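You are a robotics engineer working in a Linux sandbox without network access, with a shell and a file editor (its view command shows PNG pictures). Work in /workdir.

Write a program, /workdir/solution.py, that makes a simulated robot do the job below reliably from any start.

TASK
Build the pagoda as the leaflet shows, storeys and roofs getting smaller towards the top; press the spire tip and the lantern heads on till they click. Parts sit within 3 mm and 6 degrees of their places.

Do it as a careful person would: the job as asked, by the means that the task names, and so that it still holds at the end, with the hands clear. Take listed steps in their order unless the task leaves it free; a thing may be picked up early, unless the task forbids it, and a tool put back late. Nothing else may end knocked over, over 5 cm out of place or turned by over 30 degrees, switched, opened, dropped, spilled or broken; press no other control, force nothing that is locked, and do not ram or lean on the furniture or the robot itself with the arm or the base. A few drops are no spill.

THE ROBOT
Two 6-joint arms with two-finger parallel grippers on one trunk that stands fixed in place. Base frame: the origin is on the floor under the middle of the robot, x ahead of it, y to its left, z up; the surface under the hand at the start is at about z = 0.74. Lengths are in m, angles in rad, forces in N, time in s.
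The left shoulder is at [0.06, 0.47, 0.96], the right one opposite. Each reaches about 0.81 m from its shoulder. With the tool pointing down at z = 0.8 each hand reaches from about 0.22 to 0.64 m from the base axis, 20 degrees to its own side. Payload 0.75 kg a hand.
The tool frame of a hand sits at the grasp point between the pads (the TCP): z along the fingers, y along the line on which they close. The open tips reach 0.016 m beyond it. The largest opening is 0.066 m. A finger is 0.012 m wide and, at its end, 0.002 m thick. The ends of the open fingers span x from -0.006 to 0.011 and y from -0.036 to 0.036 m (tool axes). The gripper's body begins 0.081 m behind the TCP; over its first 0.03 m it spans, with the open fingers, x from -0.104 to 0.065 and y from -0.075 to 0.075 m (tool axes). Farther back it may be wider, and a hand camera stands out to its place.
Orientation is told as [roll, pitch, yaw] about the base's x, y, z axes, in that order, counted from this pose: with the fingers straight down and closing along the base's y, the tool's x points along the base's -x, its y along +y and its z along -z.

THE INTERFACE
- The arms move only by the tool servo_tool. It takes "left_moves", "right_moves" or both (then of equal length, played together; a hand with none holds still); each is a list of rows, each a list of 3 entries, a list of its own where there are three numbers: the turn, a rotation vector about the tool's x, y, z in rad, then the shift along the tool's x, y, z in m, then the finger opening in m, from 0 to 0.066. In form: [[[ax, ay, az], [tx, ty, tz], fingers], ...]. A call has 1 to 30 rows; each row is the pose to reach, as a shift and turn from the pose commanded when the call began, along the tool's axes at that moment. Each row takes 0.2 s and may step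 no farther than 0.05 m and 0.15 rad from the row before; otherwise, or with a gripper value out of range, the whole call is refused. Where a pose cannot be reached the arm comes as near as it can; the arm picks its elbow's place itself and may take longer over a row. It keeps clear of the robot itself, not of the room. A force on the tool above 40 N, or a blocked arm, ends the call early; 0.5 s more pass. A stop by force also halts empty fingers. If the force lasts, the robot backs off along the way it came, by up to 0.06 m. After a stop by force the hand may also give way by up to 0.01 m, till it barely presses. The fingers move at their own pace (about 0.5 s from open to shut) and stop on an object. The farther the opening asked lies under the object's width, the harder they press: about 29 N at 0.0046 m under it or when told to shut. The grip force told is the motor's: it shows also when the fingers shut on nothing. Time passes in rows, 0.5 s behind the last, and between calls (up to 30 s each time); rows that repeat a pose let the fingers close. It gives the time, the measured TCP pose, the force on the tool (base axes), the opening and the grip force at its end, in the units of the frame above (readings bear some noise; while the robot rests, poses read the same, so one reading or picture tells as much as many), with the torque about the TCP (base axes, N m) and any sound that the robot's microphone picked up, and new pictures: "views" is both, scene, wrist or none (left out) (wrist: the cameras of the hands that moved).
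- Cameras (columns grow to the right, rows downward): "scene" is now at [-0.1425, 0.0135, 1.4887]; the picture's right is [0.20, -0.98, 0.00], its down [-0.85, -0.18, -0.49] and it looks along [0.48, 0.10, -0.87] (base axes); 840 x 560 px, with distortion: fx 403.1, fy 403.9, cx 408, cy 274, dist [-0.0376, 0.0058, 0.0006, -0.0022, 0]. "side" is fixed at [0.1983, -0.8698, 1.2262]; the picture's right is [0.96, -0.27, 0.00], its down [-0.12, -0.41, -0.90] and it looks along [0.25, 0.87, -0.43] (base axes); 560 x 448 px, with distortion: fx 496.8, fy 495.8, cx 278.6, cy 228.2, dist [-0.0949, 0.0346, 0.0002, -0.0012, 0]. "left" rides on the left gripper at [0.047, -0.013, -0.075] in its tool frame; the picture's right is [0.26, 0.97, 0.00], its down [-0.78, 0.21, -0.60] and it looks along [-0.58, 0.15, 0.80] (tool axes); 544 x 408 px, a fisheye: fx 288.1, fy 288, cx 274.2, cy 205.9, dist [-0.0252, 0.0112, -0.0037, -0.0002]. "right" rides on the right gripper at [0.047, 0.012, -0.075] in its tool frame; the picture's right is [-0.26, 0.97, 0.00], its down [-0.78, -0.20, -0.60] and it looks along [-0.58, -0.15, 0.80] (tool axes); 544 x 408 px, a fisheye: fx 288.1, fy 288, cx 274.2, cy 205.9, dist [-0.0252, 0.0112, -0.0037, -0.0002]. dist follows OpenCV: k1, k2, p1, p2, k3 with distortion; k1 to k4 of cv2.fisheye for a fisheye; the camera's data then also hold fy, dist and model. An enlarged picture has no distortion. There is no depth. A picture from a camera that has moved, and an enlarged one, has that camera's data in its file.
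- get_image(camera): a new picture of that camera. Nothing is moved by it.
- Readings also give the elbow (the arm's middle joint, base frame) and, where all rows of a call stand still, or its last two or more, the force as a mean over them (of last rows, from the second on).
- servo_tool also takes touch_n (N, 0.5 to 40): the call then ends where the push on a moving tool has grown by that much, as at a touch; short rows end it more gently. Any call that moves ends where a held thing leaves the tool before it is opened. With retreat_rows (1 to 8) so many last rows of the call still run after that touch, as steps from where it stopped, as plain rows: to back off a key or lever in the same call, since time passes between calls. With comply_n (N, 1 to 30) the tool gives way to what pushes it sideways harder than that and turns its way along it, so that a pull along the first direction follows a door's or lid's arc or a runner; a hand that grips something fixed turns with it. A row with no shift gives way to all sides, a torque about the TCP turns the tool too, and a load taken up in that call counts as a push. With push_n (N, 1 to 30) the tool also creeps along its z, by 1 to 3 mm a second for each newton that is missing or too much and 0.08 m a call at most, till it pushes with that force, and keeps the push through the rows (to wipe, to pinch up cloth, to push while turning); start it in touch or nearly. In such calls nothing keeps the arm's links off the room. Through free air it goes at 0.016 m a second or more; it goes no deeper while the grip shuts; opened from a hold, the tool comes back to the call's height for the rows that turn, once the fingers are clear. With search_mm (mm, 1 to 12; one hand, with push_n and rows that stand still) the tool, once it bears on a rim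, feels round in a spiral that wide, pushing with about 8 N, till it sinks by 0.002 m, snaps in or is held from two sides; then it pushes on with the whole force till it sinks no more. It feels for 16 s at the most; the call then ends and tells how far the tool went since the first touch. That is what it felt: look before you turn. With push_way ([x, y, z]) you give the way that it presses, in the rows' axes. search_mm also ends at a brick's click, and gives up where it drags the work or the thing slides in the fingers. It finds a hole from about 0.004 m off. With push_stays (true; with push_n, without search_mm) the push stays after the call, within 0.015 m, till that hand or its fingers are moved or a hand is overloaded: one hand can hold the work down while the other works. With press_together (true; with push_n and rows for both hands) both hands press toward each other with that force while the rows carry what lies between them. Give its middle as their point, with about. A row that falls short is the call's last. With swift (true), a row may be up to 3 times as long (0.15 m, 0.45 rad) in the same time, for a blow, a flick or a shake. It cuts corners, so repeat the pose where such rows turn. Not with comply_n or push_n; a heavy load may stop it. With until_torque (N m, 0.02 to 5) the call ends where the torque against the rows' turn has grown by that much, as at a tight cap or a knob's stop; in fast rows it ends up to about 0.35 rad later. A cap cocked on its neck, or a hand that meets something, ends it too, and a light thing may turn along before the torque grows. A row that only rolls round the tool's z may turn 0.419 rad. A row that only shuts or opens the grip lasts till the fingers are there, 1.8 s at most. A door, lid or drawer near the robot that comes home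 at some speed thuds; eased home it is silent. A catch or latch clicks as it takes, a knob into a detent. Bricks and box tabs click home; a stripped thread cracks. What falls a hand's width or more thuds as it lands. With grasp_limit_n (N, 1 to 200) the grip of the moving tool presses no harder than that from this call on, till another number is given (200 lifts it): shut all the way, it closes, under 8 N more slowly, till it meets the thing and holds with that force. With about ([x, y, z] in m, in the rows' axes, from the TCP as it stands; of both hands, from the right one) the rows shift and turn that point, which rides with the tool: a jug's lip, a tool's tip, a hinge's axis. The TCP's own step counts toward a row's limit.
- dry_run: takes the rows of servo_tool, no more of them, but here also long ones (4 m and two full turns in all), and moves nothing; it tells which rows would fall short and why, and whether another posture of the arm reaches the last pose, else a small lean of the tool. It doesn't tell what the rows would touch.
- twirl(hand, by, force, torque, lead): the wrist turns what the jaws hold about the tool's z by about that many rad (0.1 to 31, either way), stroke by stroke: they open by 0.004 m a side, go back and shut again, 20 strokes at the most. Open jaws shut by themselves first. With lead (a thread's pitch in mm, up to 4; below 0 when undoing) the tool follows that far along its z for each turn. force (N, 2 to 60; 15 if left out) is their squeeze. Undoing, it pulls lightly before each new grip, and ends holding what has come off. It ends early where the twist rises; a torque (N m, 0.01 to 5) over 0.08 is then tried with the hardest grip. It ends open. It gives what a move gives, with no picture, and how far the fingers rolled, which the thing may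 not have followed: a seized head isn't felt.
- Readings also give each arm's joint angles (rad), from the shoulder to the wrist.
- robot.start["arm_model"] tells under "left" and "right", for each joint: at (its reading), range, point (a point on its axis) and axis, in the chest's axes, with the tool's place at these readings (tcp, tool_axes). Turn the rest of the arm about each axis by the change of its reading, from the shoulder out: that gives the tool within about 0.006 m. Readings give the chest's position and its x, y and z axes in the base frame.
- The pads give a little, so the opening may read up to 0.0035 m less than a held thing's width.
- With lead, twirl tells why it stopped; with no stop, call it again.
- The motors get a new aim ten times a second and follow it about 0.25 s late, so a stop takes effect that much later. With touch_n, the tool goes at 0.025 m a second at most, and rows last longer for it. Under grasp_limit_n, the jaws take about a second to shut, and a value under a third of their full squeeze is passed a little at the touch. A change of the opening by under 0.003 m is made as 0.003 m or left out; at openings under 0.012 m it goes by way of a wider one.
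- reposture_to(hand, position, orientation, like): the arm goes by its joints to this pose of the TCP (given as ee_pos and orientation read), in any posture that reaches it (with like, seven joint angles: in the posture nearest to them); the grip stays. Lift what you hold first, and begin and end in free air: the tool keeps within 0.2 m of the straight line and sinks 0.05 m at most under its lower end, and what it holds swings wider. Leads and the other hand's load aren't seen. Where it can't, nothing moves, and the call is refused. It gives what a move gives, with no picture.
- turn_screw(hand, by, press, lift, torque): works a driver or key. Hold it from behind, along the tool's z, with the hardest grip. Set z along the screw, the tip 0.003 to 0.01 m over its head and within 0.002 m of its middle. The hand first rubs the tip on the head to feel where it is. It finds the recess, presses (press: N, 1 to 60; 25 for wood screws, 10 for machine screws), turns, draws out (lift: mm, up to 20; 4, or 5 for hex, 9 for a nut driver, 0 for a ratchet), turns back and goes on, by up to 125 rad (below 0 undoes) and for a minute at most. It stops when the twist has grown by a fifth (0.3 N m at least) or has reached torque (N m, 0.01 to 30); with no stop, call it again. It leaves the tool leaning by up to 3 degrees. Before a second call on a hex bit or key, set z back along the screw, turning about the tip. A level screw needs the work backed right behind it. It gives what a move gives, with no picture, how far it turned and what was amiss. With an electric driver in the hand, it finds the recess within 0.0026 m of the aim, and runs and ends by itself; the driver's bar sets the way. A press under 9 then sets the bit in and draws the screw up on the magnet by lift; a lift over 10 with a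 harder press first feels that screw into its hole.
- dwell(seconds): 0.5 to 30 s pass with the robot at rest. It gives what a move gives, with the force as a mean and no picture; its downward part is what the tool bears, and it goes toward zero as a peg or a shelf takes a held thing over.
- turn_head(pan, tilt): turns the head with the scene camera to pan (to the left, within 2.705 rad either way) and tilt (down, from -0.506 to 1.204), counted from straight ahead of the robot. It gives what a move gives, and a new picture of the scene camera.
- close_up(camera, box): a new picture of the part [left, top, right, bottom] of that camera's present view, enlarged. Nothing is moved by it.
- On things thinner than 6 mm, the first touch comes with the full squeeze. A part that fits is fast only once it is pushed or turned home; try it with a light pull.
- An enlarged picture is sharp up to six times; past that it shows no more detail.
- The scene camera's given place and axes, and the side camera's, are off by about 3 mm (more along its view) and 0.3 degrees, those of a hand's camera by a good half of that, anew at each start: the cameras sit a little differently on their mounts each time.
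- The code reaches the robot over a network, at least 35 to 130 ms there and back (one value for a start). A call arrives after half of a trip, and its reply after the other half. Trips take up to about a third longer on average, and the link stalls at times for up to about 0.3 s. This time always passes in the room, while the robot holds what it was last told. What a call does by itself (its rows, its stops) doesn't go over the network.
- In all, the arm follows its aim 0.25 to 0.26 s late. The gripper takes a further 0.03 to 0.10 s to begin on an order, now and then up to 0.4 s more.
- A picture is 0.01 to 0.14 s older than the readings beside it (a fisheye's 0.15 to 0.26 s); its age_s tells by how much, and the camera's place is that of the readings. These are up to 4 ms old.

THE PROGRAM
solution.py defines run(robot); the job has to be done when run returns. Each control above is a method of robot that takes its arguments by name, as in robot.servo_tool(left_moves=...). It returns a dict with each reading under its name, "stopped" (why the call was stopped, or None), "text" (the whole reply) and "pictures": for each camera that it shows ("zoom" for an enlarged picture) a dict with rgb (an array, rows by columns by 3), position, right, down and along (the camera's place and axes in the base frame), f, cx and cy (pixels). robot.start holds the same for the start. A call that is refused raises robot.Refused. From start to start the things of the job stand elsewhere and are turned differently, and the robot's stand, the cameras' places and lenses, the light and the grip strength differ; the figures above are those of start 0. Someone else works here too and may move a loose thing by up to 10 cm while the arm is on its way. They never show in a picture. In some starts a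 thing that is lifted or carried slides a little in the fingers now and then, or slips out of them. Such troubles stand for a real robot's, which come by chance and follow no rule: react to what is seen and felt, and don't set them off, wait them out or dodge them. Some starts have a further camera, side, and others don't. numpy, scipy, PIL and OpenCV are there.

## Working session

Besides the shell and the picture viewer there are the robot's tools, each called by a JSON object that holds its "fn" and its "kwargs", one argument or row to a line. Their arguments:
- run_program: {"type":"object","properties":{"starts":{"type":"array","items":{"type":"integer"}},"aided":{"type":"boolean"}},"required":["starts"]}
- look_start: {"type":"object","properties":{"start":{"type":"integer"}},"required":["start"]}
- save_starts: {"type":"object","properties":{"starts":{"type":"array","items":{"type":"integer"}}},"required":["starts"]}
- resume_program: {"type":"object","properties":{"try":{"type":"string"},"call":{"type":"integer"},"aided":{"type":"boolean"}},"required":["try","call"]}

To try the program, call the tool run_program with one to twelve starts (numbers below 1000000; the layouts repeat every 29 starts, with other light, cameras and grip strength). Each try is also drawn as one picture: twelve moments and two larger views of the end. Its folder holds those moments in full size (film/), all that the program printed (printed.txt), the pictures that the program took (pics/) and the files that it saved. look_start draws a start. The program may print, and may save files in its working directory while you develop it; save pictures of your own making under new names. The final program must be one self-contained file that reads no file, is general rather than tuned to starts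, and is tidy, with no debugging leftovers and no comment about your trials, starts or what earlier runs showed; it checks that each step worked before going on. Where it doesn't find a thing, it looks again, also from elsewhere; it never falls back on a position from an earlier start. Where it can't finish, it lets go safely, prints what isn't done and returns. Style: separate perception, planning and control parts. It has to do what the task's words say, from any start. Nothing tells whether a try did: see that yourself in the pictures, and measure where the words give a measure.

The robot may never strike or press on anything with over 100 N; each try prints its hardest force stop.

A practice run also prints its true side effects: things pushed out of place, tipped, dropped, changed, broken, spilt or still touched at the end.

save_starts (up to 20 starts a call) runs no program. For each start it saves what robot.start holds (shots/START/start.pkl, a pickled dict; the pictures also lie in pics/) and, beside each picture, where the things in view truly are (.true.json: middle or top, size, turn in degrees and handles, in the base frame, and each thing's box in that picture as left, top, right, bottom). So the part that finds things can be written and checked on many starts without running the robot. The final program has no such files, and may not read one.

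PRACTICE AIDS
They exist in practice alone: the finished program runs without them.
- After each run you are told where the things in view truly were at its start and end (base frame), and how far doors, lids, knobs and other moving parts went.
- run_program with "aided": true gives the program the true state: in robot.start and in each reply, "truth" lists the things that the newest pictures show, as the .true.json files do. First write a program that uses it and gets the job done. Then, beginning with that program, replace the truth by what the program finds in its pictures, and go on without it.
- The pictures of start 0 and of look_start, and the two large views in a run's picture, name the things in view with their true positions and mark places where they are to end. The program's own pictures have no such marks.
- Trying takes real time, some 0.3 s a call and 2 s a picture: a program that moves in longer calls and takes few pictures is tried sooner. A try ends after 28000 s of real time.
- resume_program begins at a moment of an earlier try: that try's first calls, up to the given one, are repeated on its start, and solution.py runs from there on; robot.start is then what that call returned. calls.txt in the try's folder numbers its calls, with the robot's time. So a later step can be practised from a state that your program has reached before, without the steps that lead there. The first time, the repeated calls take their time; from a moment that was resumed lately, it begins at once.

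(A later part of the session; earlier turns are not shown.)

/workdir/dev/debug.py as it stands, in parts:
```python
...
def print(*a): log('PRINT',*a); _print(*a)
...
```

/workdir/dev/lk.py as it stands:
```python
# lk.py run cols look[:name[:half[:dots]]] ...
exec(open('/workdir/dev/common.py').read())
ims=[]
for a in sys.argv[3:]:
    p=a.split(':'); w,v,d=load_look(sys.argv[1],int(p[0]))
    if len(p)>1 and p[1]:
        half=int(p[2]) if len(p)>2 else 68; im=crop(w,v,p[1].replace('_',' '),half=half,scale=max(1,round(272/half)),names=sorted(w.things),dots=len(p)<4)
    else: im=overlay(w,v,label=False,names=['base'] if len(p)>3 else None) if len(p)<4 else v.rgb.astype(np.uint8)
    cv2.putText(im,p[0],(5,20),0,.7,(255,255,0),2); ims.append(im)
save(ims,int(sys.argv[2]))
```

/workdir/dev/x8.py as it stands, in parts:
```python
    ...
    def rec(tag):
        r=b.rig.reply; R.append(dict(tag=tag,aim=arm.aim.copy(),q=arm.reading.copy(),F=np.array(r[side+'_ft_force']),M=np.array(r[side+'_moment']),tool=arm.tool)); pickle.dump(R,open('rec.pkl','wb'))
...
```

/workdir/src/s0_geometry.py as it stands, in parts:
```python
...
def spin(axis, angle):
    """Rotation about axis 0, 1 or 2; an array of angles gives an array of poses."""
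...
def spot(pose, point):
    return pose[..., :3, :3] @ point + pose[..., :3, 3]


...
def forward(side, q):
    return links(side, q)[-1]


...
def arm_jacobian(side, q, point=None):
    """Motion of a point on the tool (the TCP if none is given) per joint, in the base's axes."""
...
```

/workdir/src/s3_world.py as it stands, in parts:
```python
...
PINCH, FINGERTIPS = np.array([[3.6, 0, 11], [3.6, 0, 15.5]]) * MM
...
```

```bash
cd /workdir && cat > dev/c15.py <<'E'
import sys,pickle; sys.path.insert(0,'/workdir/dev')
from common import *
np.set_printoptions(precision=1,suppress=True,linewidth=220,floatmode='fixed',sign=' ')
R=pickle.load(open(glob.glob('/workdir/runs/027*')[0]+'/rec.pkl','rb'))
f=lambda v,d=1,w=6:' '.join(f'{x:{w}.{d}f}' for x in v)
for r in R:
    q=r['q']; J=arm_jacobian('left',q); tau=-J.T@np.r_[r['F'],r['M']]; p=spot(forward('left',q),FINGERTIPS); Z=spin(2,q[0])[:3,:3]
    if r['tag'].endswith('free'): p0=p; print('per10N',f(-arm_jacobian('left',q,p)[2]*10,2))
    print(f"{r['tag']:10s}",f((p-p0)@Z*1e3,1,5),'|defl',f((r['aim']-q)*1e3,0,4),'|tau',f(tau,2,5),'|F',f(r['F']@Z,1,5))
E
python dev/c15.py
```

```text
per10N   0.00   4.32   2.13   0.05  -0.07   0.00
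0 free       0.0   0.0   0.0 |defl    5   -9   -1   -3   -6   -2 |tau  0.30  0.90  0.74 -0.01  0.12 -0.08 |F   1.1  -0.5   1.8
0 free 0     1.0   8.2  -0.1 |defl    4   -9   -2    2   -1   -1 |tau  0.00  0.71  0.62  0.00  0.11  0.01 |F   1.0  -0.0   1.4
0 free 0     0.8  -5.8  -0.0 |defl   -3   -8   -2   -0   -0   -1 |tau -0.37  1.20  0.67 -0.16  0.02 -0.05 |F   0.3   1.0   2.7
0 free 0     0.1   0.0  -0.2 |defl    3   -8   -3    1   -3    0 |tau -0.27  0.59 -0.31 -0.10 -0.34  0.01 |F  -2.1   0.6   2.1
0 free 1    -0.3   0.1  -0.2 |defl    4  -16   -3   -1   -5    1 |tau  0.16  0.23  0.73  0.14  0.38  0.04 |F   2.0  -0.5  -0.3
0 free 1     0.8   0.1  -0.6 |defl    4   -8   -5    0    4    1 |tau  0.03  1.08  1.42  0.12  0.50  0.06 |F   3.0  -0.3   1.4
0 free 2    -0.8   0.2  -1.0 |defl    4   -9  -13   -2   -1    2 |tau  0.00 -0.06 -1.98  0.05 -1.21  0.06 |F  -6.4  -0.0   2.5
0 free 2     0.6   0.2  -1.0 |defl    3   -9   -6    0    6    0 |tau -0.13  0.93  0.99 -0.01  0.28 -0.02 |F   1.8   0.3   1.5
0 free 3    -0.5   3.4  -0.9 |defl    3   -9   -4    0   -2   -0 |tau -0.19  0.41 -0.68 -0.04 -0.53 -0.01 |F  -3.0   0.5   2.1
0 free 3     0.4  -1.7  -0.6 |defl    4   -9   -4   -9    1    1 |tau -0.19  0.96  0.75 -0.14  0.14 -0.08 |F   0.9   0.6   1.9
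0 free 3     0.3  -1.0  -0.9 |defl    4  -10   -3    7    0    1 |tau  0.14  0.67 -0.11  0.09 -0.22  0.02 |F  -1.6  -0.3   2.0
0 free 4    -4.4  -0.0  -0.8 |defl    4   -9   -4   -1   -0    2 |tau  0.02  0.61 -0.16  0.05 -0.24  0.01 |F  -1.7  -0.1   1.9
0 free 4     1.6   0.1  -1.1 |defl    4  -10   -4    0  -12    0 |tau -0.26  0.47 -0.96 -0.07 -0.83  0.03 |F  -3.7   0.6   2.9
0 free 4     1.0  -0.3  -1.7 |defl    4  -11   -4    1    6   -2 |tau  0.17  1.28  1.13  0.13  0.37  0.04 |F   1.4  -0.5   2.1
0 free 5     0.9   0.5  -1.7 |defl    3  -11   -4    0    6   12 |tau -0.13  0.43  0.18  0.02  0.04  0.07 |F  -0.3   0.2   0.9
0 free 5    -0.0   0.4  -1.6 |defl    4  -11   -3   -3    0   -3 |tau -0.11  0.24 -0.40 -0.07 -0.30 -0.03 |F  -1.8   0.4   1.2
0 free 5    -1.2   0.1  -1.7 |defl    4  -11   -4   -0   -3    8 |tau  0.03  0.37 -0.09  0.12 -0.25  0.09 |F  -0.7  -0.3   1.4
0 touch      2.5  -0.5 -10.6 |defl    5    3  -15    2  -11   -1 |tau -0.08  2.83 -1.81 -0.07 -2.22 -0.00 |F  -9.9   0.4  11.5
0 ramp       2.6  -0.4 -10.7 |defl    5    7  -12    3  -11   -1 |tau  0.04  4.55 -0.38  0.05 -1.86 -0.00 |F  -8.0   0.1  14.6
0 ramp       2.6  -0.4 -10.7 |defl    4   12   -9    3  -12   -1 |tau  0.59  5.43 -0.30  0.13 -2.01 -0.14 |F  -9.3  -0.9  16.9
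0 ramp       2.6  -0.4 -10.7 |defl    4   17   -6    3  -12   -1 |tau  0.10  7.35  0.66 -0.00 -1.88 -0.11 |F  -9.5   0.2  21.0
0 ramp       2.6  -0.4 -10.7 |defl    4   22   -3    3  -12   -1 |tau  0.57  8.07  0.93  0.17 -1.96 -0.13 |F  -9.8  -0.8  22.8
0 joint 0    2.6  -0.3 -11.1 |defl   33   21   -4    6  -11   -2 |tau  2.36  8.03  1.15  0.69 -1.85 -0.17 |F  -8.9  -4.8  22.4
0 joint 0    2.7  -0.3 -10.9 |defl    3   22   -3    6  -12   -1 |tau  0.02  8.97  1.30  0.11 -1.97 -0.00 |F -10.0   0.1  24.9
0 joint 0    2.8  -0.9 -10.3 |defl  -24   23   -3    1  -13   -3 |tau -1.33  7.99  0.44 -0.33 -2.23  0.05 |F -11.2   3.1  23.3
0 joint 0    2.8  -0.5 -10.5 |defl    6   21   -0   -2  -16   -2 |tau  0.23  7.71  1.01  0.05 -1.80 -0.12 |F  -8.9  -0.1  21.6
0 joint 1    2.8  -0.5 -10.5 |defl    5   30   -2    1  -13   -5 |tau  0.62  9.52  1.78  0.18 -1.96 -0.10 |F  -9.1  -1.0  26.1
0 joint 1    2.9  -0.5 -10.5 |defl    5   22   -2    1  -13   -4 |tau  0.23  8.31  1.05  0.16 -1.94 -0.05 |F  -9.8  -0.3  23.3
0 joint 1    2.9  -0.5 -10.5 |defl    5   14   -2    1  -13   -4 |tau  0.16  7.46  0.66 -0.02 -1.91 -0.11 |F  -9.7   0.1  21.3
0 joint 1    2.9  -0.5 -10.5 |defl    5   22   -2    1  -13   -4 |tau  0.52  8.15  1.03  0.15 -1.88 -0.10 |F  -9.7  -0.8  22.8
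0 joint 2    2.9  -0.5 -10.5 |defl    5   22    4    1  -13   -4 |tau  0.11  9.27  3.52  0.10 -0.85 -0.11 |F  -2.9   0.1  23.0
0 joint 2    2.9  -0.5 -10.5 |defl    5   22   -2    1  -13   -4 |tau  0.37  8.43  1.22  0.13 -1.87 -0.10 |F  -9.4  -0.5  23.4
0 joint 2    2.8  -0.6 -10.5 |defl    5   21   -6    1  -16   -3 |tau  0.06  7.98  0.72 -0.00 -2.19 -0.07 |F -10.0   0.2  23.1
0 joint 2    2.9  -0.5 -10.5 |defl    5   21   -0    1  -16   -3 |tau  0.47  8.59  1.57  0.16 -1.72 -0.12 |F  -8.5  -0.7  23.4
0 joint 3    2.8   0.0 -10.6 |defl   15   21   -1   12  -15    4 |tau  1.29  8.10  1.15  0.56 -1.85 -0.01 |F  -9.0  -2.9  22.6
0 joint 3    2.8  -0.4 -10.5 |defl    8   21   -0   -7  -16    0 |tau  0.34  8.25  1.03  0.01 -2.05 -0.13 |F  -9.5  -0.4  23.4
0 joint 3    3.1  -1.1 -10.3 |defl   -3   22   -2  -12  -14   -2 |tau -0.64  9.08  2.31 -0.35 -1.60 -0.12 |F  -6.3   1.9  24.3
0 joint 3    3.1  -0.7 -10.5 |defl    2   21   -1   11  -14    1 |tau  0.34  7.83  1.47  0.38 -1.72  0.15 |F  -7.2  -1.0  21.7
0 joint 4    3.0  -0.6 -10.5 |defl    3   21    0    8   -1    2 |tau  0.74  8.28  2.62  0.49 -0.98  0.10 |F  -4.6  -1.8  21.0
0 joint 4    3.1  -0.6 -10.5 |defl    3   21    1    8  -16    2 |tau  0.23  7.89  1.07  0.23 -1.89  0.04 |F  -8.9  -0.4  22.2
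0 joint 4    3.2  -0.6 -10.5 |defl    4   20    1    5  -32    3 |tau  0.27 10.08  1.92  0.30 -2.26  0.02 |F  -9.0  -0.5  28.0
0 joint 4    3.0  -0.5 -10.5 |defl    4   21    0    5  -16    2 |tau  0.71  7.89  0.44  0.26 -2.20 -0.05 |F -11.1  -1.3  22.9
0 joint 5    3.0   0.0 -10.7 |defl    4   21   -0    2  -15    6 |tau -0.45  7.78  0.90  0.13 -1.85  0.17 |F  -9.4   0.8  21.9
0 joint 5    3.0   0.0 -10.7 |defl    4   20    1    2  -17  -13 |tau  0.54  7.84  0.74  0.11 -1.99 -0.17 |F -10.0  -0.7  22.3
0 joint 5    2.9  -0.2 -10.7 |defl    3   20    1    4  -17   -8 |tau  0.53  7.74  0.50  0.05 -2.13 -0.21 |F -10.7  -0.5  22.4
0 joint 5    3.1  -0.2 -10.7 |defl    4   20    0    3  -16    8 |tau -0.31  8.36  1.81  0.10 -1.63  0.13 |F  -7.0   0.5  22.7
0 relax      2.3  -0.1 -10.5 |defl   -1  -17   -8    2   -2   -3 |tau  0.41 -0.46 -1.05  0.16 -0.51  0.02 |F  -2.8  -0.9   0.1
per10N   0.00   4.24   1.87   0.81  -0.70   0.00
1 free       0.0   0.0   0.0 |defl    4   -7    3   -8   -4    5 |tau -0.01  0.99  0.80  0.29  0.02  0.09 |F   1.5  -0.3   2.0
1 free 0     1.9   8.1  -0.9 |defl    5  -10    4  -10   -5    7 |tau  0.13  1.17  0.84  0.33  0.01  0.01 |F   1.1  -0.6   2.3
1 free 0    -3.8  -6.3  -2.7 |defl   -2  -11   -4   -3   -0    3 |tau  0.44  0.01 -0.96 -0.11 -0.64 -0.01 |F  -3.3  -0.3   1.4
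1 free 0    -1.4  -0.6  -3.0 |defl    5  -12   -3   -3    2    0 |tau  0.05  0.47  0.44  0.19  0.07  0.05 |F   0.8  -0.4   0.8
1 free 1    -2.5  -0.8  -2.5 |defl    4  -19   -3   -3   -3   -0 |tau  0.57 -0.41 -0.89 -0.15 -0.40 -0.08 |F  -2.6  -0.6  -0.1
1 free 1    -2.1  -0.4  -2.8 |defl    5  -10   -5   -4    2    1 |tau -0.42  1.28  1.25  0.21  0.26  0.01 |F   2.5   0.5   2.1
1 free 2    -1.6  -0.9  -2.3 |defl    5  -11   -9   -4   -3    1 |tau  1.17 -0.20 -2.14 -0.14 -1.39 -0.04 |F  -7.1  -1.1   2.4
1 free 2    -0.8  -0.6  -2.7 |defl    5  -12   -1   -3    1    0 |tau  0.05  0.69  1.00  0.29  0.28  0.01 |F   2.5  -0.6   0.7
1 free 3    -2.5   2.1  -4.0 |defl    5  -10   -4   -2    4   -0 |tau  0.08  0.86  0.75  0.27  0.09 -0.05 |F   1.1  -0.4   1.4
1 free 3     0.5  -2.8  -1.7 |defl    4  -12   -2   -6    3   -1 |tau -0.03  0.58  0.55  0.03  0.17 -0.08 |F   0.8   0.0   0.8
1 free 3    -0.7  -1.8  -2.3 |defl    4  -13   -1    6    0   -3 |tau  0.24  0.68  0.29  0.26 -0.06  0.05 |F  -0.2  -0.8   1.5
1 free 4    -5.6  -1.7  -1.3 |defl    4  -11   -3   -4    0   -0 |tau  0.31  0.30  0.11  0.15 -0.03 -0.01 |F  -0.2  -0.8   0.6
1 free 4     1.8   0.5  -4.1 |defl    4  -12   -2   -3   -3   -0 |tau -0.24  0.70  0.31  0.11 -0.10  0.03 |F   0.1   0.5   1.7
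1 free 4    -0.7  -0.4  -3.3 |defl    4  -11   -4   -2    7    0 |tau -0.01  0.41  0.74  0.19  0.37  0.05 |F   1.8  -0.6   0.1
1 free 5    -1.8  -0.4  -3.2 |defl    4  -11   -4   -3    3   11 |tau  0.25  0.53  0.25  0.28 -0.06  0.08 |F   0.0  -0.8   1.2
1 free 5    -1.8  -0.3  -3.2 |defl    4  -11   -5   -2    3   -5 |tau  0.42  0.18 -0.38 -0.04 -0.35 -0.09 |F  -1.7  -0.4   1.0
1 free 5    -1.9  -0.2  -3.3 |defl    4  -12   -4   -4    2   12 |tau  0.51  0.41 -0.55  0.14 -0.54  0.08 |F  -2.5  -0.9   2.0
1 touch      0.7  -0.1  -9.5 |defl    4    2  -10   10  -11    2 |tau  0.82  4.73  0.40  0.75 -1.90  0.04 |F  -5.5  -0.7  13.6
1 ramp       0.5  -0.1  -9.6 |defl    6    7   -6   24  -17    1 |tau  1.26  5.71  0.88  1.29 -2.25  0.23 |F  -4.9  -2.1  16.2
1 ramp       0.3  -0.2  -9.8 |defl   12   12    2   28  -24    1 |tau  1.45  7.25  1.43  1.43 -2.50  0.04 |F  -5.6  -2.1  19.7
1 ramp       0.2  -0.3 -10.0 |defl   17   19    3   38  -24    3 |tau  2.09  8.77  2.57  2.01 -2.58  0.06 |F  -3.8  -3.9  22.7
1 ramp       0.2  -0.5 -10.3 |defl   23   25    9   41  -27    3 |tau  1.81 10.41  2.93  2.22 -2.70  0.19 |F  -5.5  -3.6  26.7
1 joint 0    0.2  -0.3 -10.5 |defl   54   25    9   39  -26    3 |tau  4.33  9.63  2.54  2.79 -3.07  0.05 |F  -5.6  -9.0  25.0
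1 joint 0    0.1  -0.5 -10.4 |defl   24   25   10   39  -28    2 |tau  1.88 11.35  4.37  2.57 -2.41  0.16 |F  -1.5  -4.2  27.7
1 joint 0   -0.1  -0.7 -10.3 |defl   -1   27   10   27  -25    5 |tau  0.60 11.55  3.91  1.93 -2.60  0.07 |F  -3.4  -0.6  29.0
1 joint 0   -0.0  -0.6 -10.5 |defl   29   27   10   27  -24    5 |tau  1.98 10.18  3.51  2.22 -2.36  0.15 |F  -2.9  -4.2  25.4
1 joint 1   -0.1  -0.6 -10.5 |defl   29   34   11   26  -26    4 |tau  2.14 11.15  3.21  1.95 -2.95 -0.02 |F  -5.4  -3.5  28.7
1 joint 1   -0.0  -0.6 -10.5 |defl   29   27   10   27  -24    5 |tau  1.52 12.01  5.37  2.34 -2.05 -0.05 |F   0.9  -3.2  28.3
1 joint 1   -0.1  -0.5 -10.5 |defl   29   19   10   27  -24    5 |tau  1.98  9.22  2.85  1.83 -2.28 -0.06 |F  -4.1  -3.7  23.2
1 joint 1   -0.0  -0.6 -10.5 |defl   29   27   10   27  -24    5 |tau  2.07 11.51  4.92  2.43 -2.19  0.00 |F   0.2  -4.5  27.5
1 joint 2   -0.0  -0.6 -10.5 |defl   29   27   16   27  -24    5 |tau  1.31 11.53  4.58  2.10 -2.05 -0.00 |F  -1.6  -2.7  27.6
1 joint 2   -0.0  -0.6 -10.5 |defl   29   27   10   27  -24    5 |tau  1.51 11.35  4.72  2.21 -2.23  0.01 |F  -0.1  -3.0  27.4
1 joint 2   -0.0  -0.6 -10.5 |defl   29   27    4   27  -24    5 |tau  1.77 10.82  3.04  1.85 -2.87 -0.04 |F  -5.6  -2.7  27.9
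1 joint 2   -0.0  -0.6 -10.5 |defl   29   27   10   27  -24    5 |tau  1.72 11.85  5.29  2.36 -2.02 -0.03 |F   0.9  -3.7  27.9
1 joint 3   -0.3  -0.5 -10.6 |defl   33   29   10   57  -22    3 |tau  2.83 11.34  4.83  3.06 -2.19  0.14 |F  -0.2  -6.8  26.9
1 joint 3   -0.2  -0.6 -10.6 |defl   32   29   10   20  -22    4 |tau  2.11 10.26  3.83  2.04 -2.35 -0.02 |F  -1.6  -4.1  25.4
1 joint 3    0.8  -0.4 -10.2 |defl   18   25    4   16  -23    1 |tau  1.53  9.76  2.38  1.61 -2.83  0.06 |F  -6.1  -2.2  25.8
1 joint 3    0.2  -0.4 -10.2 |defl   22   26    7   45  -25    2 |tau  2.14 10.40  3.22  2.39 -2.85  0.17 |F  -3.9  -4.3  26.7
1 joint 4    0.2  -0.4 -10.2 |defl   22   26    7   44  -10    1 |tau  2.01 10.32  4.29  2.64 -1.86  0.21 |F  -0.7  -5.1  24.4
1 joint 4    0.2  -0.4 -10.3 |defl   22   26    7   44  -25    1 |tau  2.35 10.87  3.36  2.43 -2.83  0.11 |F  -4.5  -4.7  27.6
1 joint 4    0.3  -0.4 -10.4 |defl   24   26    7   40  -38    3 |tau  1.95 10.96  2.78  2.22 -3.42  0.15 |F  -6.1  -3.2  29.2
1 joint 4    0.2  -0.4 -10.4 |defl   24   26    8   40  -24   -0 |tau  2.00 10.99  3.76  2.46 -2.58  0.22 |F  -3.2  -4.3  27.5
1 joint 5   -0.1  -0.4 -10.3 |defl   24   27    7   40  -24   11 |tau  2.19  9.98  2.64  2.25 -2.81  0.22 |F  -5.7  -4.4  26.0
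1 joint 5    0.0  -0.3 -10.3 |defl   24   27    7   40  -24   -8 |tau  2.20 10.91  3.44  2.32 -2.85  0.03 |F  -4.2  -4.1  27.7
1 joint 5    0.2  -0.4 -10.3 |defl   25   26    9   36  -25   -8 |tau  2.27  9.29  2.95  2.04 -2.51 -0.10 |F  -3.6  -4.2  23.5
1 joint 5    0.1  -0.3 -10.3 |defl   25   26    9   35  -25   12 |tau  2.24 10.01  3.33  2.42 -2.51  0.18 |F  -3.2  -4.8  25.2
1 relax     -0.0  -0.4 -10.0 |defl   -1  -18   -8    2   -0    1 |tau -0.03  1.27  0.53  0.14 -0.17 -0.07 |F  -0.2   0.2   2.9
```

```bash
cd /workdir && python dev/c13.py 023_start1 218 237; grep "look" runs/023_start1/log.txt | awk -F'[][ ]+' '$2>=211 && $2<=241' | cut -c1-220
```

```text
per 10N down [  0.0  23.5  15.0 -11.4  12.5  -0.1] per 1N rad [-0.3 -0.6 -1.2  0.2 -5.7 -0.0] tan [14.5  0.0  0.0 18.9  0.2  0.3]
219 pos [0.0 0.0 0.0] dq [0.0 0.0 0.0 0.0 0.0 0.0] defl [  5.6 -24.4  -4.2  -2.5  -4.9   9.3] told -4
220 pos [ -1.7  -4.5 -10.0] dq [-11.9   6.9  20.4  15.7 -22.6  -7.4] defl [-4.7 16.3 -1.9 -0.5  2.2 -8.3] told 4
221 pos [ 3.0 -0.2  3.3] dq [  0.5  -5.6   2.3  -2.2 -13.3   7.9] defl [  4.2 -18.0  -4.3   0.5   0.9   3.1] told -4
222 pos [  0.6  -3.4 -10.0] dq [ -9.6  17.3   0.2  14.1 -15.6 -16.6] defl [-5.1  8.9 10.7  2.7 -9.1 -3.6] told 2
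223 pos [ 0.6 -1.1 -1.4] dq [-3.8  1.7  2.0  6.6 -6.3  2.9] defl [  7.3 -23.5   9.0  -6.5  -3.7   6.0] told -4
224 pos [ 0.8 -2.4 -8.9] dq [ -7.4   4.2  24.3  13.2 -38.1  -6.6] defl [ -7.4  18.3  -7.5   5.3   8.0 -11.4] told 3
225 pos [ 0.7 -1.3 -0.3] dq [-2.0  0.7  0.1 -0.3 -4.0  2.9] defl [  6.5 -24.4  -2.4  -2.1  -7.1   6.4] told -4
226 pos [ 3.9 -5.0 -3.6] dq [-13.2   3.8   8.6  17.8 -31.4 -13.6] defl [-2.8 21.5  1.9  2.8  7.0 -7.3] told 7
227 pos [ 1.1 -0.1  0.0] dq [-1.3  0.9 -0.9  3.6 -4.9  3.8] defl [  5.9 -26.0  -0.6  -5.1  -8.5   5.9] told -4
228 pos [ 1.9 -5.8 -5.3] dq [-15.1   8.6   3.1  19.5 -18.1 -18.4] defl [ 0.7 19.8  9.0  0.9 -3.9 -1.8] told 6
229 pos [2.6 0.5 2.7] dq [  1.2  -5.6   4.2  -1.1 -14.0   3.1] defl [  3.1 -21.1   7.8  -1.5  -1.3   6.5] told -2
230 pos [ 1.4 -1.0 -7.7] dq [ -6.5  11.0   6.1  16.6 -22.4  -7.2] defl [-5.2 18.0 10.3  2.7 -3.8 -9.9] told 6
231 pos [ 2.0 -2.2  1.9] dq [ -3.9  -5.1   5.5   1.6 -12.3  -1.1] defl [  6.7 -19.8  -5.6  -3.0  -0.2  11.0] told -3
232 pos [ 0.9 -2.0 -8.7] dq [ -8.2  10.2  10.9  16.8 -25.3  -8.2] defl [ -5.2  18.3   8.3   3.0  -2.9 -11.5] told 5
233 pos [  1.4  -5.2 -12.2] dq [-13.4  14.0  15.8  17.9 -36.9 -10.7] defl [ -0.8  19.6   7.0   1.8  -0.4 -11.4] told 5
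234 pos [  0.1   1.0 -18.8] dq [ -3.2  24.3  17.0  17.1 -41.5  -9.6] defl [ -1.0  14.0   5.9   2.7  -3.3 -12.5] told 3
235 pos [  0.8   2.4 -23.5] dq [ -3.3  30.9  21.1  25.3 -56.0 -19.4] defl [-11.0  16.8   8.5  -5.5  -2.2  -2.7] told 4
236 pos [ -3.2   0.2 -31.2] dq [ -5.7  38.3  30.0  21.9 -55.5 -21.5] defl [-11.7  16.4   4.0  -8.5   0.9  -0.9] told 3
237 pos [ -3.2  -0.1 -31.6] dq [ -5.9  39.2  29.7  20.6 -56.2 -20.1] defl [ 0.8 -2.3  2.3  1.2 -1.5 -1.8] told -0
[ 214   406]   look38 left f288 1.6s x4: head 1 0.61/96/0.8/s2, storey 2 0.96/92/0.8/s1, post 1 0.43/64/0.6/s2, base 0.64/37/0.2/s0, parts tray 0.68/26/0.1/s0, leaflet 0.97/25/0.5/s1, tip NO  
[ 215   408]   look39 left f1263 0.4s x3: post 1 0.70/62/1.2/s6, head 1 0.66/54/0.2/s2, base 0.76/22/0.2/s1  
[ 217   412]   look40 left f288 0.3s x1: head 1 0.59/96/0.4/s1, storey 2 0.96/69/0.3/s0, base 0.68/35/0.2/s1, post 1 0.49/36/0.7/s0, parts tray 0.75/24/0.0/s0, leaflet 0.98/22/0.1/s0  
[ 218   414]   look41 left f1271 0.4s x3: head 1 0.56/96/0.1/s1, post 1 0.71/34/1.1/s4, base 0.71/20/0.1/s1  
[ 240   440]   look42 left f288 1.2s x4: head 1 0.45/112/5.9/s23, storey 2 0.94/87/0.3/s0, base 0.66/33/0.2/s1, post 1 NO, parts tray 0.77/23/0.0/s0, stairs 0.94/12/0.1/s0, leaflet 0.97/29/0.1/s0  
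[ 241   441]   look43 left f1309 0.2s x2: head 1 NO, post 1 NO MISSING {'head 1'}
```

```bash
cd /workdir && python dev/lk.py 023_start1 3 38 39 41 42::0:n 43::0:n 44:base:110:n; grep -v "look[0-9]* " runs/023_start1/log.txt | sed -n '8,42p' | cut -c1-230
```

```text
[  40   142]   lower [-0.1 1.4 -8.1]3 [-0.0 1.1 -7.6]9 tilt [0.3 -0.1 -0.1]
[  47   154] PICK stairs left [281.  -7. 773.] lean0 o43 q[-1.14  0.83  1.24 -0.    1.07  0.95]
[  51   164] PRINT Trouble: the stairs isn't where it was.
[  51   164] RECOVER
[  62   182] SURVEY missing [] 5s
[  62   182] PICK stairs left [233.  59. 772.] lean15 o43 q[-1.07  0.56  1.82 -0.37  0.66 -1.81]
[  71   194]   approach up [-1.9 0.4 -4.0] [-0.5 0.5 0.2] n 4 tilt [0.3 -0.2 -0.1]
[  74   197]   grasp w-1.0 [-0.5 1.2 0.4 -0.5 -0.1 0.3]
[  75   199] MOUNT stairs left [440.  79. 778.] lean15 o43 q[-0.88  0.81  1.3   0.28  0.91  1.98]
[  88   220]   approach up [0.9 0.5 -2.8] [0.1 -1.4 -4.2] [-0.2 -1.0 -0.2] [-0.0 0.0 0.0] n 6 tilt [-0.2 0.1 0.1]
[  93   223]   lower [0.7 0.3 -9.4]2 [0.7 0.3 -5.3]3 [0.6 0.1 -3.1]4 [0.5 0.1 -3.1]6 [0.4 0.2 -3.0]7 tilt [0.1 -0.1 0.2]
[  98   229]   seat stairs [0.2 -0.2 -0.7] tilt 0.7 truth err ('[-3.0 -3.0 0.7 -0.9]', 0)
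[ 101   236] PICK post 1 right [ 259. -319.  773.] lean30 o23 q[ 0.73  0.47  2.12 -0.12  1.07 -0.13]
[ 109   246]   approach up [-1.6 -2.3 -3.2] [0.8 0.6 1.0] n 3 tilt [0.4 -0.3 -0.2]
[ 112   248]   grasp w-1.3 [0.0 -0.3 -1.4 -0.1 0.2 -0.1]
[ 113   250] MOUNT post 1 right [484.  20. 780.] lean30 o23 q[ 0.94  1.    0.98 -0.4   0.74 -2.35]
[ 132   279]   approach up [-1.6 4.1 -3.1] [0.3 -0.0 -4.5] [1.8 0.3 0.6] [-2.1 3.4 -4.4] [-1.5 1.4 0.6] [0.6 0.3 1.6] [0.8 0.5 1.6] [0.8 0.1 1.4] [1.2 0.1 1.1] n 13 tilt [0.1 -0.3 -0.1]
[ 136   283]   lower [0.2 0.0 -9.1]3 [0.6 1.1 -3.1]3 [-0.1 -0.4 -3.1]7 [-0.2 -0.4 -3.1]8 tilt [-0.1 0.1 0.1]
[ 141   289]   seat post 1 [-0.4 0.0 0.4] tilt 0.1 truth err None
[ 141   291] PICK post 2 right [ 287. -275.  782.] lean0 o23 q[ 0.71  0.26  2.3  -0.    0.58 -0.28]
[ 152   303]   approach up [-1.2 0.2 -0.2] [-0.2 -0.6 -0.3] n 6 tilt [0.1 0.1 -0.2]
[ 155   307]   grasp w-1.3 [-0.2 0.1 0.3 -0.1 -0.1 -0.2]
[ 156   311] PUT_DOWN post 2 right [286.  -1. 776.] lean0 o23 q[ 1.12  0.81  1.27 -0.    1.06  1.39]
[ 160   321]   lower [0.1 1.3 -9.1]12 tilt [0.1 -0.1 -0.0]
[ 167   333] PICK post 2 left [286.  -1. 776.] lean0 o23 q[-1.12  0.82  1.26 -0.    1.06 -1.12]
[ 176   346]   approach up [-0.2 -0.5 -3.3] [0.4 -0.6 1.5] n 3 tilt [-0.2 -0.2 -0.2]
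[ 179   349]   grasp w-1.3 [0.3 -0.6 -0.1 -0.1 0.3 -0.3]
[ 180   351] MOUNT post 2 left [477. 145. 783.] lean0 o23 q[-0.66  0.83  1.21  0.01  1.1   1.3 ]
[ 190   367]   approach up [-0.4 0.6 -4.1] [-0.1 -0.3 0.9] n 4 tilt [-0.2 -0.2 0.1]
[ 194   370]   lower [0.4 0.0 -9.2]3 [0.4 -0.3 -4.9]1 [0.3 -0.4 -3.8]6 [-0.3 0.0 -3.7]12 tilt [-0.0 0.1 0.2]
[ 199   376]   seat post 2 [-0.0 0.0 0.8] tilt 0.1 truth err None
[ 199   378] PICK head 1 left [368. 503. 763.] lean15 o36 q[ 0.27  0.38  2.23 -0.44  0.63  2.17]
[ 207   388]   approach up [-0.9 -0.4 -0.4] n 4 tilt [-0.0 -0.0 -0.2]
[ 210   391]   grasp w-2.1 [-1.2 0.7 -0.1 0.0 -0.2 -0.1]
[ 211   395] MOUNT head 1 left [496.  22. 800.] lean15 o36 q[-0.81  1.    0.84  0.05  1.04 -0.17]
```

View /workdir/pics/x.png

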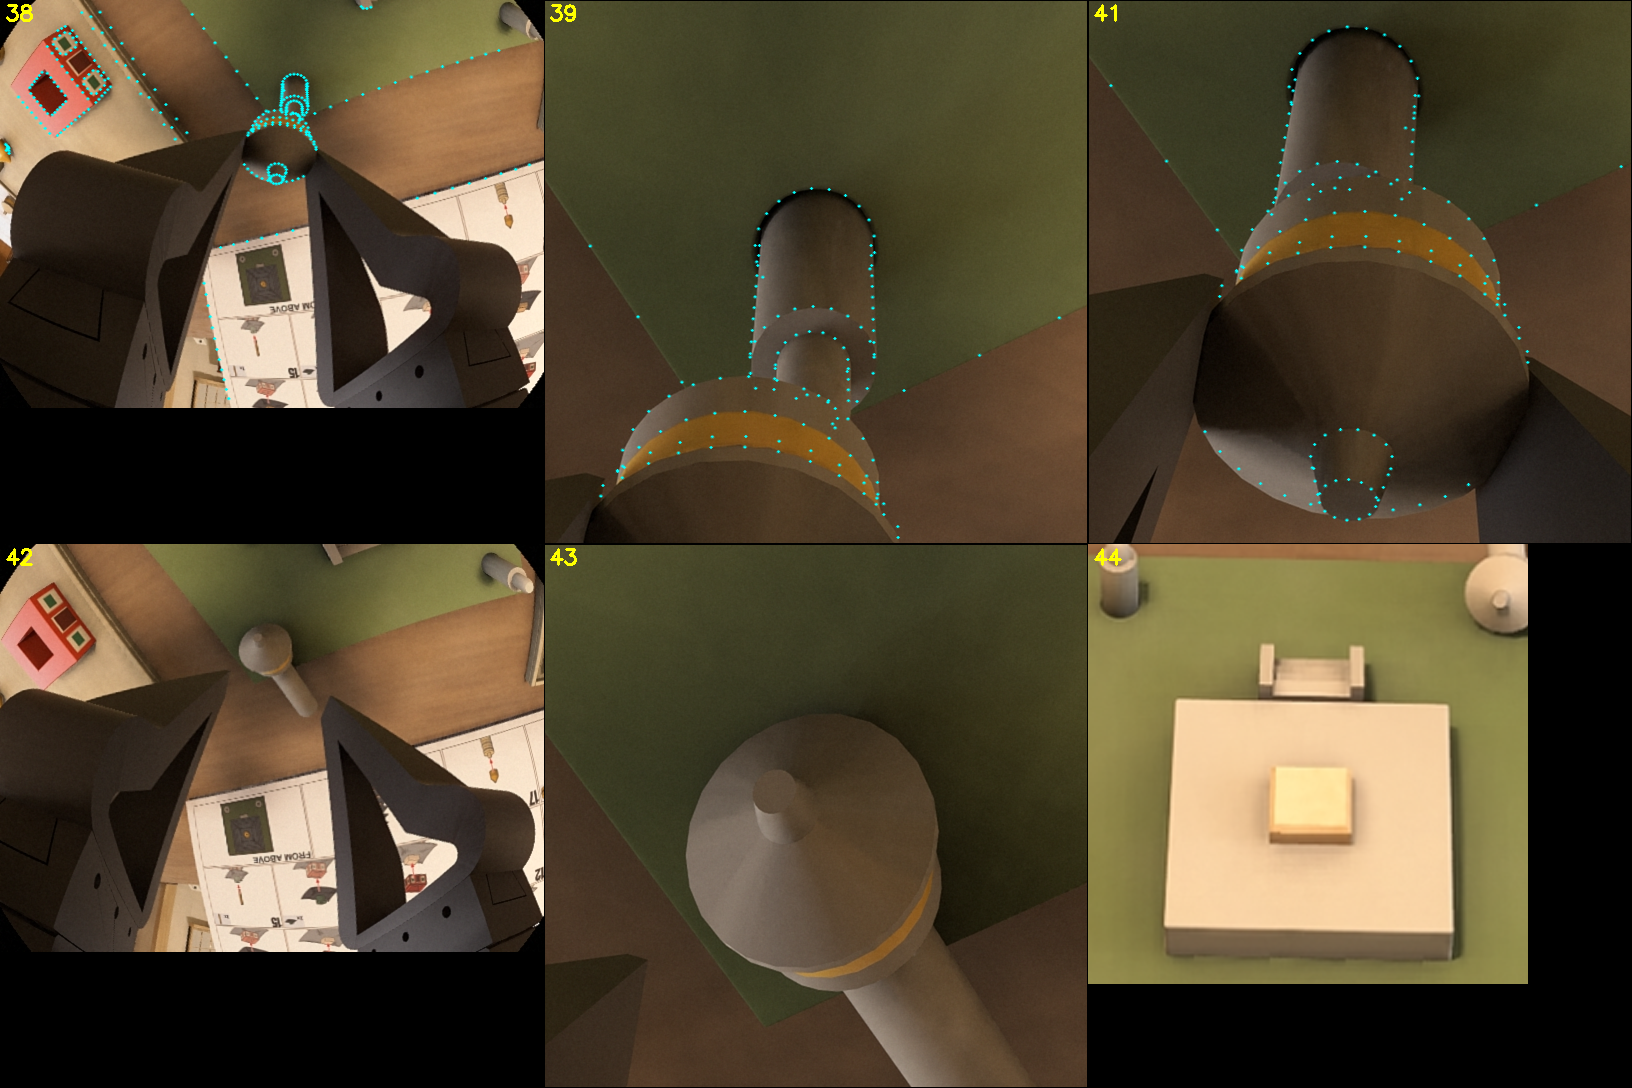

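```bash
cd /workdir && for s in 3 5 8; do echo == $s; grep -v "look[0-9]* " runs/023_start$s/log.txt | grep -B7 -m1 "no grip" | cut -c1-200; done; echo == 8; grep -B3 -A12 -m1 "head 2 isn't" runs/023_start8/log.txt | cut -c1-330; echo == 1;  grep -v "look[0-9]* " runs/023_start1/log.txt | grep -A22 -m1 "PICK roof 5" | cut -c1-250
```

```text
== 3
[ 513   874] PICK roof 3 left [571. 457. 787.] lean0 o35 q[-0.03  0.76  1.34  0.    1.04 -0.02]
[ 522   883]   approach up [-0.1 -0.0 -2.7] [1.5 -0.5 1.0] [0.7 0.6 0.2] n 5 tilt [0.1 -0.4 -0.3]
[ 525   886]   grasp w-0.7 [2.0 -0.3 1.1 0.3 0.5 0.0]
[ 526   888] MOUNT roof 3 left [394. 140. 903.] lean0 o35 q[-0.78  0.46  1.45 -0.01  1.23 -0.95]
[ 534   906]   approach up [0.3 -0.3 -2.5] [0.1 0.1 0.3] n 3 tilt [-0.1 -0.0 0.3]
[ 539   913]   lower [0.0 0.2 -9.7]1 [-0.4 0.1 -6.1]1 [0.1 0.2 -3.1]4 [-0.1 0.4 -3.1]6 [-0.7 0.5 -2.8]12 tilt [0.1 0.3 0.2]
[ 543   930]   seat roof 3 [-0.5 -0.3 -0.4] tilt 2.4 truth err ('[-0.7 0.2 -0.5 -0.3]', 0)
[ 543   930] PRINT Trouble: no grip brings the storey 4 to its seat.
== 5
[ 617  1025] PICK roof 4 left [357. 455. 785.] lean15 o35 q[-0.04  0.38  2.11 -0.01  0.92 -0.03]
[ 625  1033]   approach up [-3.7 0.6 -4.2] [0.1 -0.2 -0.0] n 4 tilt [-0.1 -0.2 0.0]
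[ 628  1036]   grasp w-0.8 [-0.4 0.1 0.3 0.1 0.1 -0.1]
[ 629  1038] MOUNT roof 4 left [485. 111. 940.] lean15 o35 q[-0.63  0.63  1.06 -0.22  1.3  -2.12]
[ 638  1056]   approach up [1.0 -2.0 0.6] [-0.1 0.0 0.3] n 4 tilt [-0.0 0.2 0.2]
[ 644  1068]   lower [1.1 -0.6 -8.5]1 [0.2 0.1 -5.7]0 [0.0 0.1 -4.3]0 [-0.4 0.4 -3.1]5 [-0.5 0.6 -3.1]5 [-0.3 0.6 -2.7]8 tilt [0.3 0.1 -0.1]
[ 648  1075]   seat roof 4 [-0.3 0.4 -1.0] tilt 0.3 truth err ('[4.7 -3.6 -1.2 -0.8]', 0)
[ 648  1076] PRINT Trouble: no grip brings the storey 5 to its seat.
== 8
[ 317   649] PRINT Trouble: the head 2 isn't where it was.
[ 317   649] RECOVER
[ 328   668] SURVEY missing [] 2s
[ 328   670] PICK head 2 left [410. -68. 765.] lean30 o36 q[-1.08  1.01  1.01  0.43  0.72  2.31]
[ 332   684] PRINT Trouble: the head 2 isn't where it was.
[ 332   684] RECOVER
[ 343   702] SURVEY missing [] 2s
[ 343   702] PRINT Trouble: no grip brings the storey 1 to its seat.
== 8
[ 224   410]   seat head 1 [1.1 -0.9 -0.0] tilt 1.5 truth err None
[ 224   412] PICK head 2 left [410. -68. 765.] lean30 o36 q[-1.08  1.01  1.02  0.43  0.71  2.3 ]
[ 227   422]   look43 left f288 0.4s x1: parts tray 0.74/143/0.4/s0, storey 2 0.89/144/0.5/s1, ring 2 0.78/86/0.2/s0, tip 0.69/81/0.5/s0, head 2 NO, storey 3 0.93/56/0.4/s1, spire 0.81/52/0.4/s2, storey 5 0.94/49/0.1/s0 MISSING {'head 2'}
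[ 227   422] PRINT Trouble: the head 2 isn't where it was.
[ 227   422] RECOVER
[ 238   440]   look44 scene f1570 0.7s x1: parts tray 0.90/454/0.0/s0, base 0.84/321/0.5/s0, roof tray 0.95/241/0.4/s1, roof 5 0.92/165/1.5/s0, storey 1 0.95/144/0.8/s0, storey 2 0.96/144/0.0/s0, storey 3 0.92/138/0.2/s0, storey 4 0.93/138/1.0/s0, roof 2 0.93/133/0.9/s0, roof 4 0.89/133/2.4/s1, storey 5 0.96/129/2.0/s0, head 1 0
[ 238   440] SURVEY missing [] 2s
[ 238   442] PICK head 2 left [410. -68. 765.] lean30 o36 q[-1.08  1.01  1.01  0.43  0.71  2.31]
[ 242   457]   look45 left f288 1.4s x4: storey 2 0.89/144/0.7/s0, parts tray 0.64/136/0.2/s1, ring 2 0.74/99/0.2/s0, head 2 NO, tip 0.53/55/0.6/s1, storey 3 0.94/57/0.2/s0, spire 0.81/53/0.5/s1, storey 5 0.93/36/0.1/s0 MISSING {'head 2'}
[ 242   457] PRINT Trouble: the head 2 isn't where it was.
[ 242   457] RECOVER
[ 253   475]   look46 scene f1570 0.6s x1: parts tray 0.90/454/0.0/s0, base 0.84/321/0.5/s0, roof tray 0.95/241/0.4/s0, roof 5 0.92/165/1.5/s0, storey 1 0.96/144/0.6/s0, storey 2 0.96/144/0.0/s0, storey 3 0.92/138/0.2/s0, storey 4 0.93/138/1.0/s0, roof 2 0.93/133/0.9/s0, roof 4 0.89/133/2.4/s1, storey 5 0.96/132/1.9/s0, head 1 0
[ 253   475] SURVEY missing [] 2s
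[ 253   477] PICK head 2 left [410. -68. 765.] lean30 o36 q[-1.08  1.01  1.01  0.43  0.71  2.31]
[ 257   494]   look47 left f288 1.5s x4: parts tray 0.65/155/0.5/s0, storey 2 0.89/144/0.5/s1, ring 2 0.80/91/0.1/s0, head 2 NO, tip 0.61/71/0.5/s0, storey 3 0.91/55/0.1/s0, spire 0.81/52/0.2/s1, storey 5 0.93/48/0.1/s0 MISSING {'head 2'}
[ 257   494] PRINT Trouble: the head 2 isn't where it was.
== 1
[ 828  1403] PICK roof 5 left [412. 407. 785.] lean15 o35 q[-0.16  0.51  1.86 -0.05  1.03 -0.12]
[ 837  1412]   approach up [-2.5 -0.7 -3.7] [0.1 0.8 -1.1] n 4 tilt [-0.0 0.2 -0.4]
[ 840  1415]   grasp w-0.8 [-0.6 0.4 0.5 -0.3 -0.2 0.3]
[ 841  1417] REPLY stopped in row 6 (left hand): the held thing left the tool; the commanded pose is now the measured one ['stopped in row 6 (left hand): the held thing left the tool; the commanded pose is now the measured one']
[ 841  1417] PRINT Trouble: the left arm was stopped: stopped in row 6 (left hand): the held thing left the tool; the commanded pose is now the measured one.
[ 841  1417] RECOVER
[ 841  1417] PRINT Traceback (most recent call last):
  File "solution.py", line 2086, in run
    b.build(); b.finish()
    ~~~~~~~^^
  File "solution.py", line 1652, in build
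    self.attempt(self.recover)
    ~~~~~~~~~~~~^^^^^^^^^^^^^^
  File "solution.py", line 1656, in attempt
    action(*arguments)
    ~~~~~~^^^^^^^^^^^^
  File "solution.py", line 1969, in <lambda>
    old=getattr(cls,name); setattr(cls,name,lambda self,*a,**k:f(old,self,*a,**k))
                                                               ~^^^^^^^^^^^^^^^^^
  File "solution.py", line 2069, in _
    if RECOVERS[0]>MAX_RECOVER: raise SystemError('too many recoveries')
                                ^^^^^^^^^^^^^^^^^^^^^^^^^^^^^^^^^^^^^^^^
SystemError: too many recoveries
```

```bash
cd /workdir && python dev/lk.py 023_start8 3 43 43:head_2:34 44:head_2:68 43::0:n 43:head_2:34:n 44:head_2:68:n; grep -v "look[0-9]* " runs/023_start1/log.txt | grep -B7 -A16 -m1 "held thing left" | cut -c1-250
```

```text
[ 542   947]   approach up [-1.3 1.1 -2.0] [-1.0 -0.3 -0.0] [0.2 0.2 0.5] n 6 tilt [-0.0 0.0 -0.2]
[ 547   954]   lower [-0.6 0.7 -11.3]2 [-0.1 0.2 -7.1]3 [-1.0 0.6 -4.4]4 [-1.0 0.4 -4.3]6 [-1.2 -0.2 -3.9]8 tilt [0.0 0.6 -0.2]
[ 551   960]   seat storey 2 [1.0 0.2 -0.1] tilt 1.1 truth err ('[0.5 -0.9 -0.4 -0.7]', 0)
[ 554   968] PICK roof 2 left [373. 258. 786.] lean0 o35 q[-0.59  0.42  1.99 -0.01  0.73 -0.58]
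[ 562   978]   approach up [-0.7 0.4 -4.2] [-0.6 -0.2 -0.1] n 3 tilt [0.3 -0.1 -0.4]
[ 565   981]   grasp w-0.5 [-0.5 0.7 -0.2 -0.1 -0.1 -0.1]
[ 566   983] MOUNT roof 2 left [400.  74. 866.] lean0 o35 q[-0.86  0.68  1.19  0.    1.27 -0.99]
[ 567   985] REPLY stopped in row 6 (left hand): the held thing left the tool; the commanded pose is now the measured one ['stopped in row 6 (left hand): the held thing left the tool; the commanded pose is now the measured one']
[ 567   985] PRINT Trouble: the left arm was stopped: stopped in row 6 (left hand): the held thing left the tool; the commanded pose is now the measured one.
[ 567   985] RECOVER
[ 578   999] SURVEY missing [] 2s
[ 578   999] PICK roof 2 left [386. 214. 789.] lean1 o35 q[-0.66  0.5   1.83 -0.01  0.81  0.87]
[ 586  1010]   approach up [-0.1 0.3 -2.7] [0.3 -0.6 -0.4] n 3 tilt [-0.1 -0.1 -0.1]
[ 589  1013]   grasp w-0.5 [0.3 -0.6 0.5 0.1 0.2 0.2]
[ 590  1015] MOUNT roof 2 left [399.  75. 866.] lean0 o35 q[-0.86  0.68  1.2  -0.    1.27 -0.98]
[ 598  1031]   approach up [0.6 -0.8 -0.5] [0.3 0.1 -0.1] n 4 tilt [-0.1 0.0 0.2]
[ 602  1036]   lower [-0.6 0.0 -9.6]2 [-0.1 -0.5 -5.1]2 [-0.5 -0.1 -3.9]6 [-1.2 -0.0 -3.7]10 tilt [0.2 0.1 -0.0]
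[ 606  1042]   seat roof 2 [-0.5 0.3 -0.0] tilt 0.6 truth err ('[0.9 -1.1 -0.9 0.1]', 0)
[ 608  1048] PICK storey 3 right [ 534. -357.  759.] lean30 o57 q[ 0.42  0.9   1.26 -0.49  1.26 -0.9 ]
[ 617  1058]   approach up [0.5 -4.1 -2.3] [-0.6 0.4 -1.2] n 4 tilt [-0.3 0.2 -0.3]
[ 620  1061]   grasp w-1.1 [0.2 -0.3 0.6 0.1 0.2 0.0]
[ 621  1063] MOUNT storey 3 right [397.  67. 866.] lean30 o57 q[0.9  0.87 0.94 0.44 1.   2.16]
[ 639  1094]   approach up [-0.5 1.5 -0.8] [0.0 0.6 -0.6] [0.7 -1.7 -1.5] [-0.2 0.6 1.5] [0.7 -0.8 -1.3] [0.7 -0.5 -1.4] n 12 tilt [-0.3 0.0 -0.1]
[ 641  1098]   lower [0.1 -1.0 -17.5]6 [-0.1 -0.4 -17.3]9 tilt [-0.3 0.1 -0.1]
```

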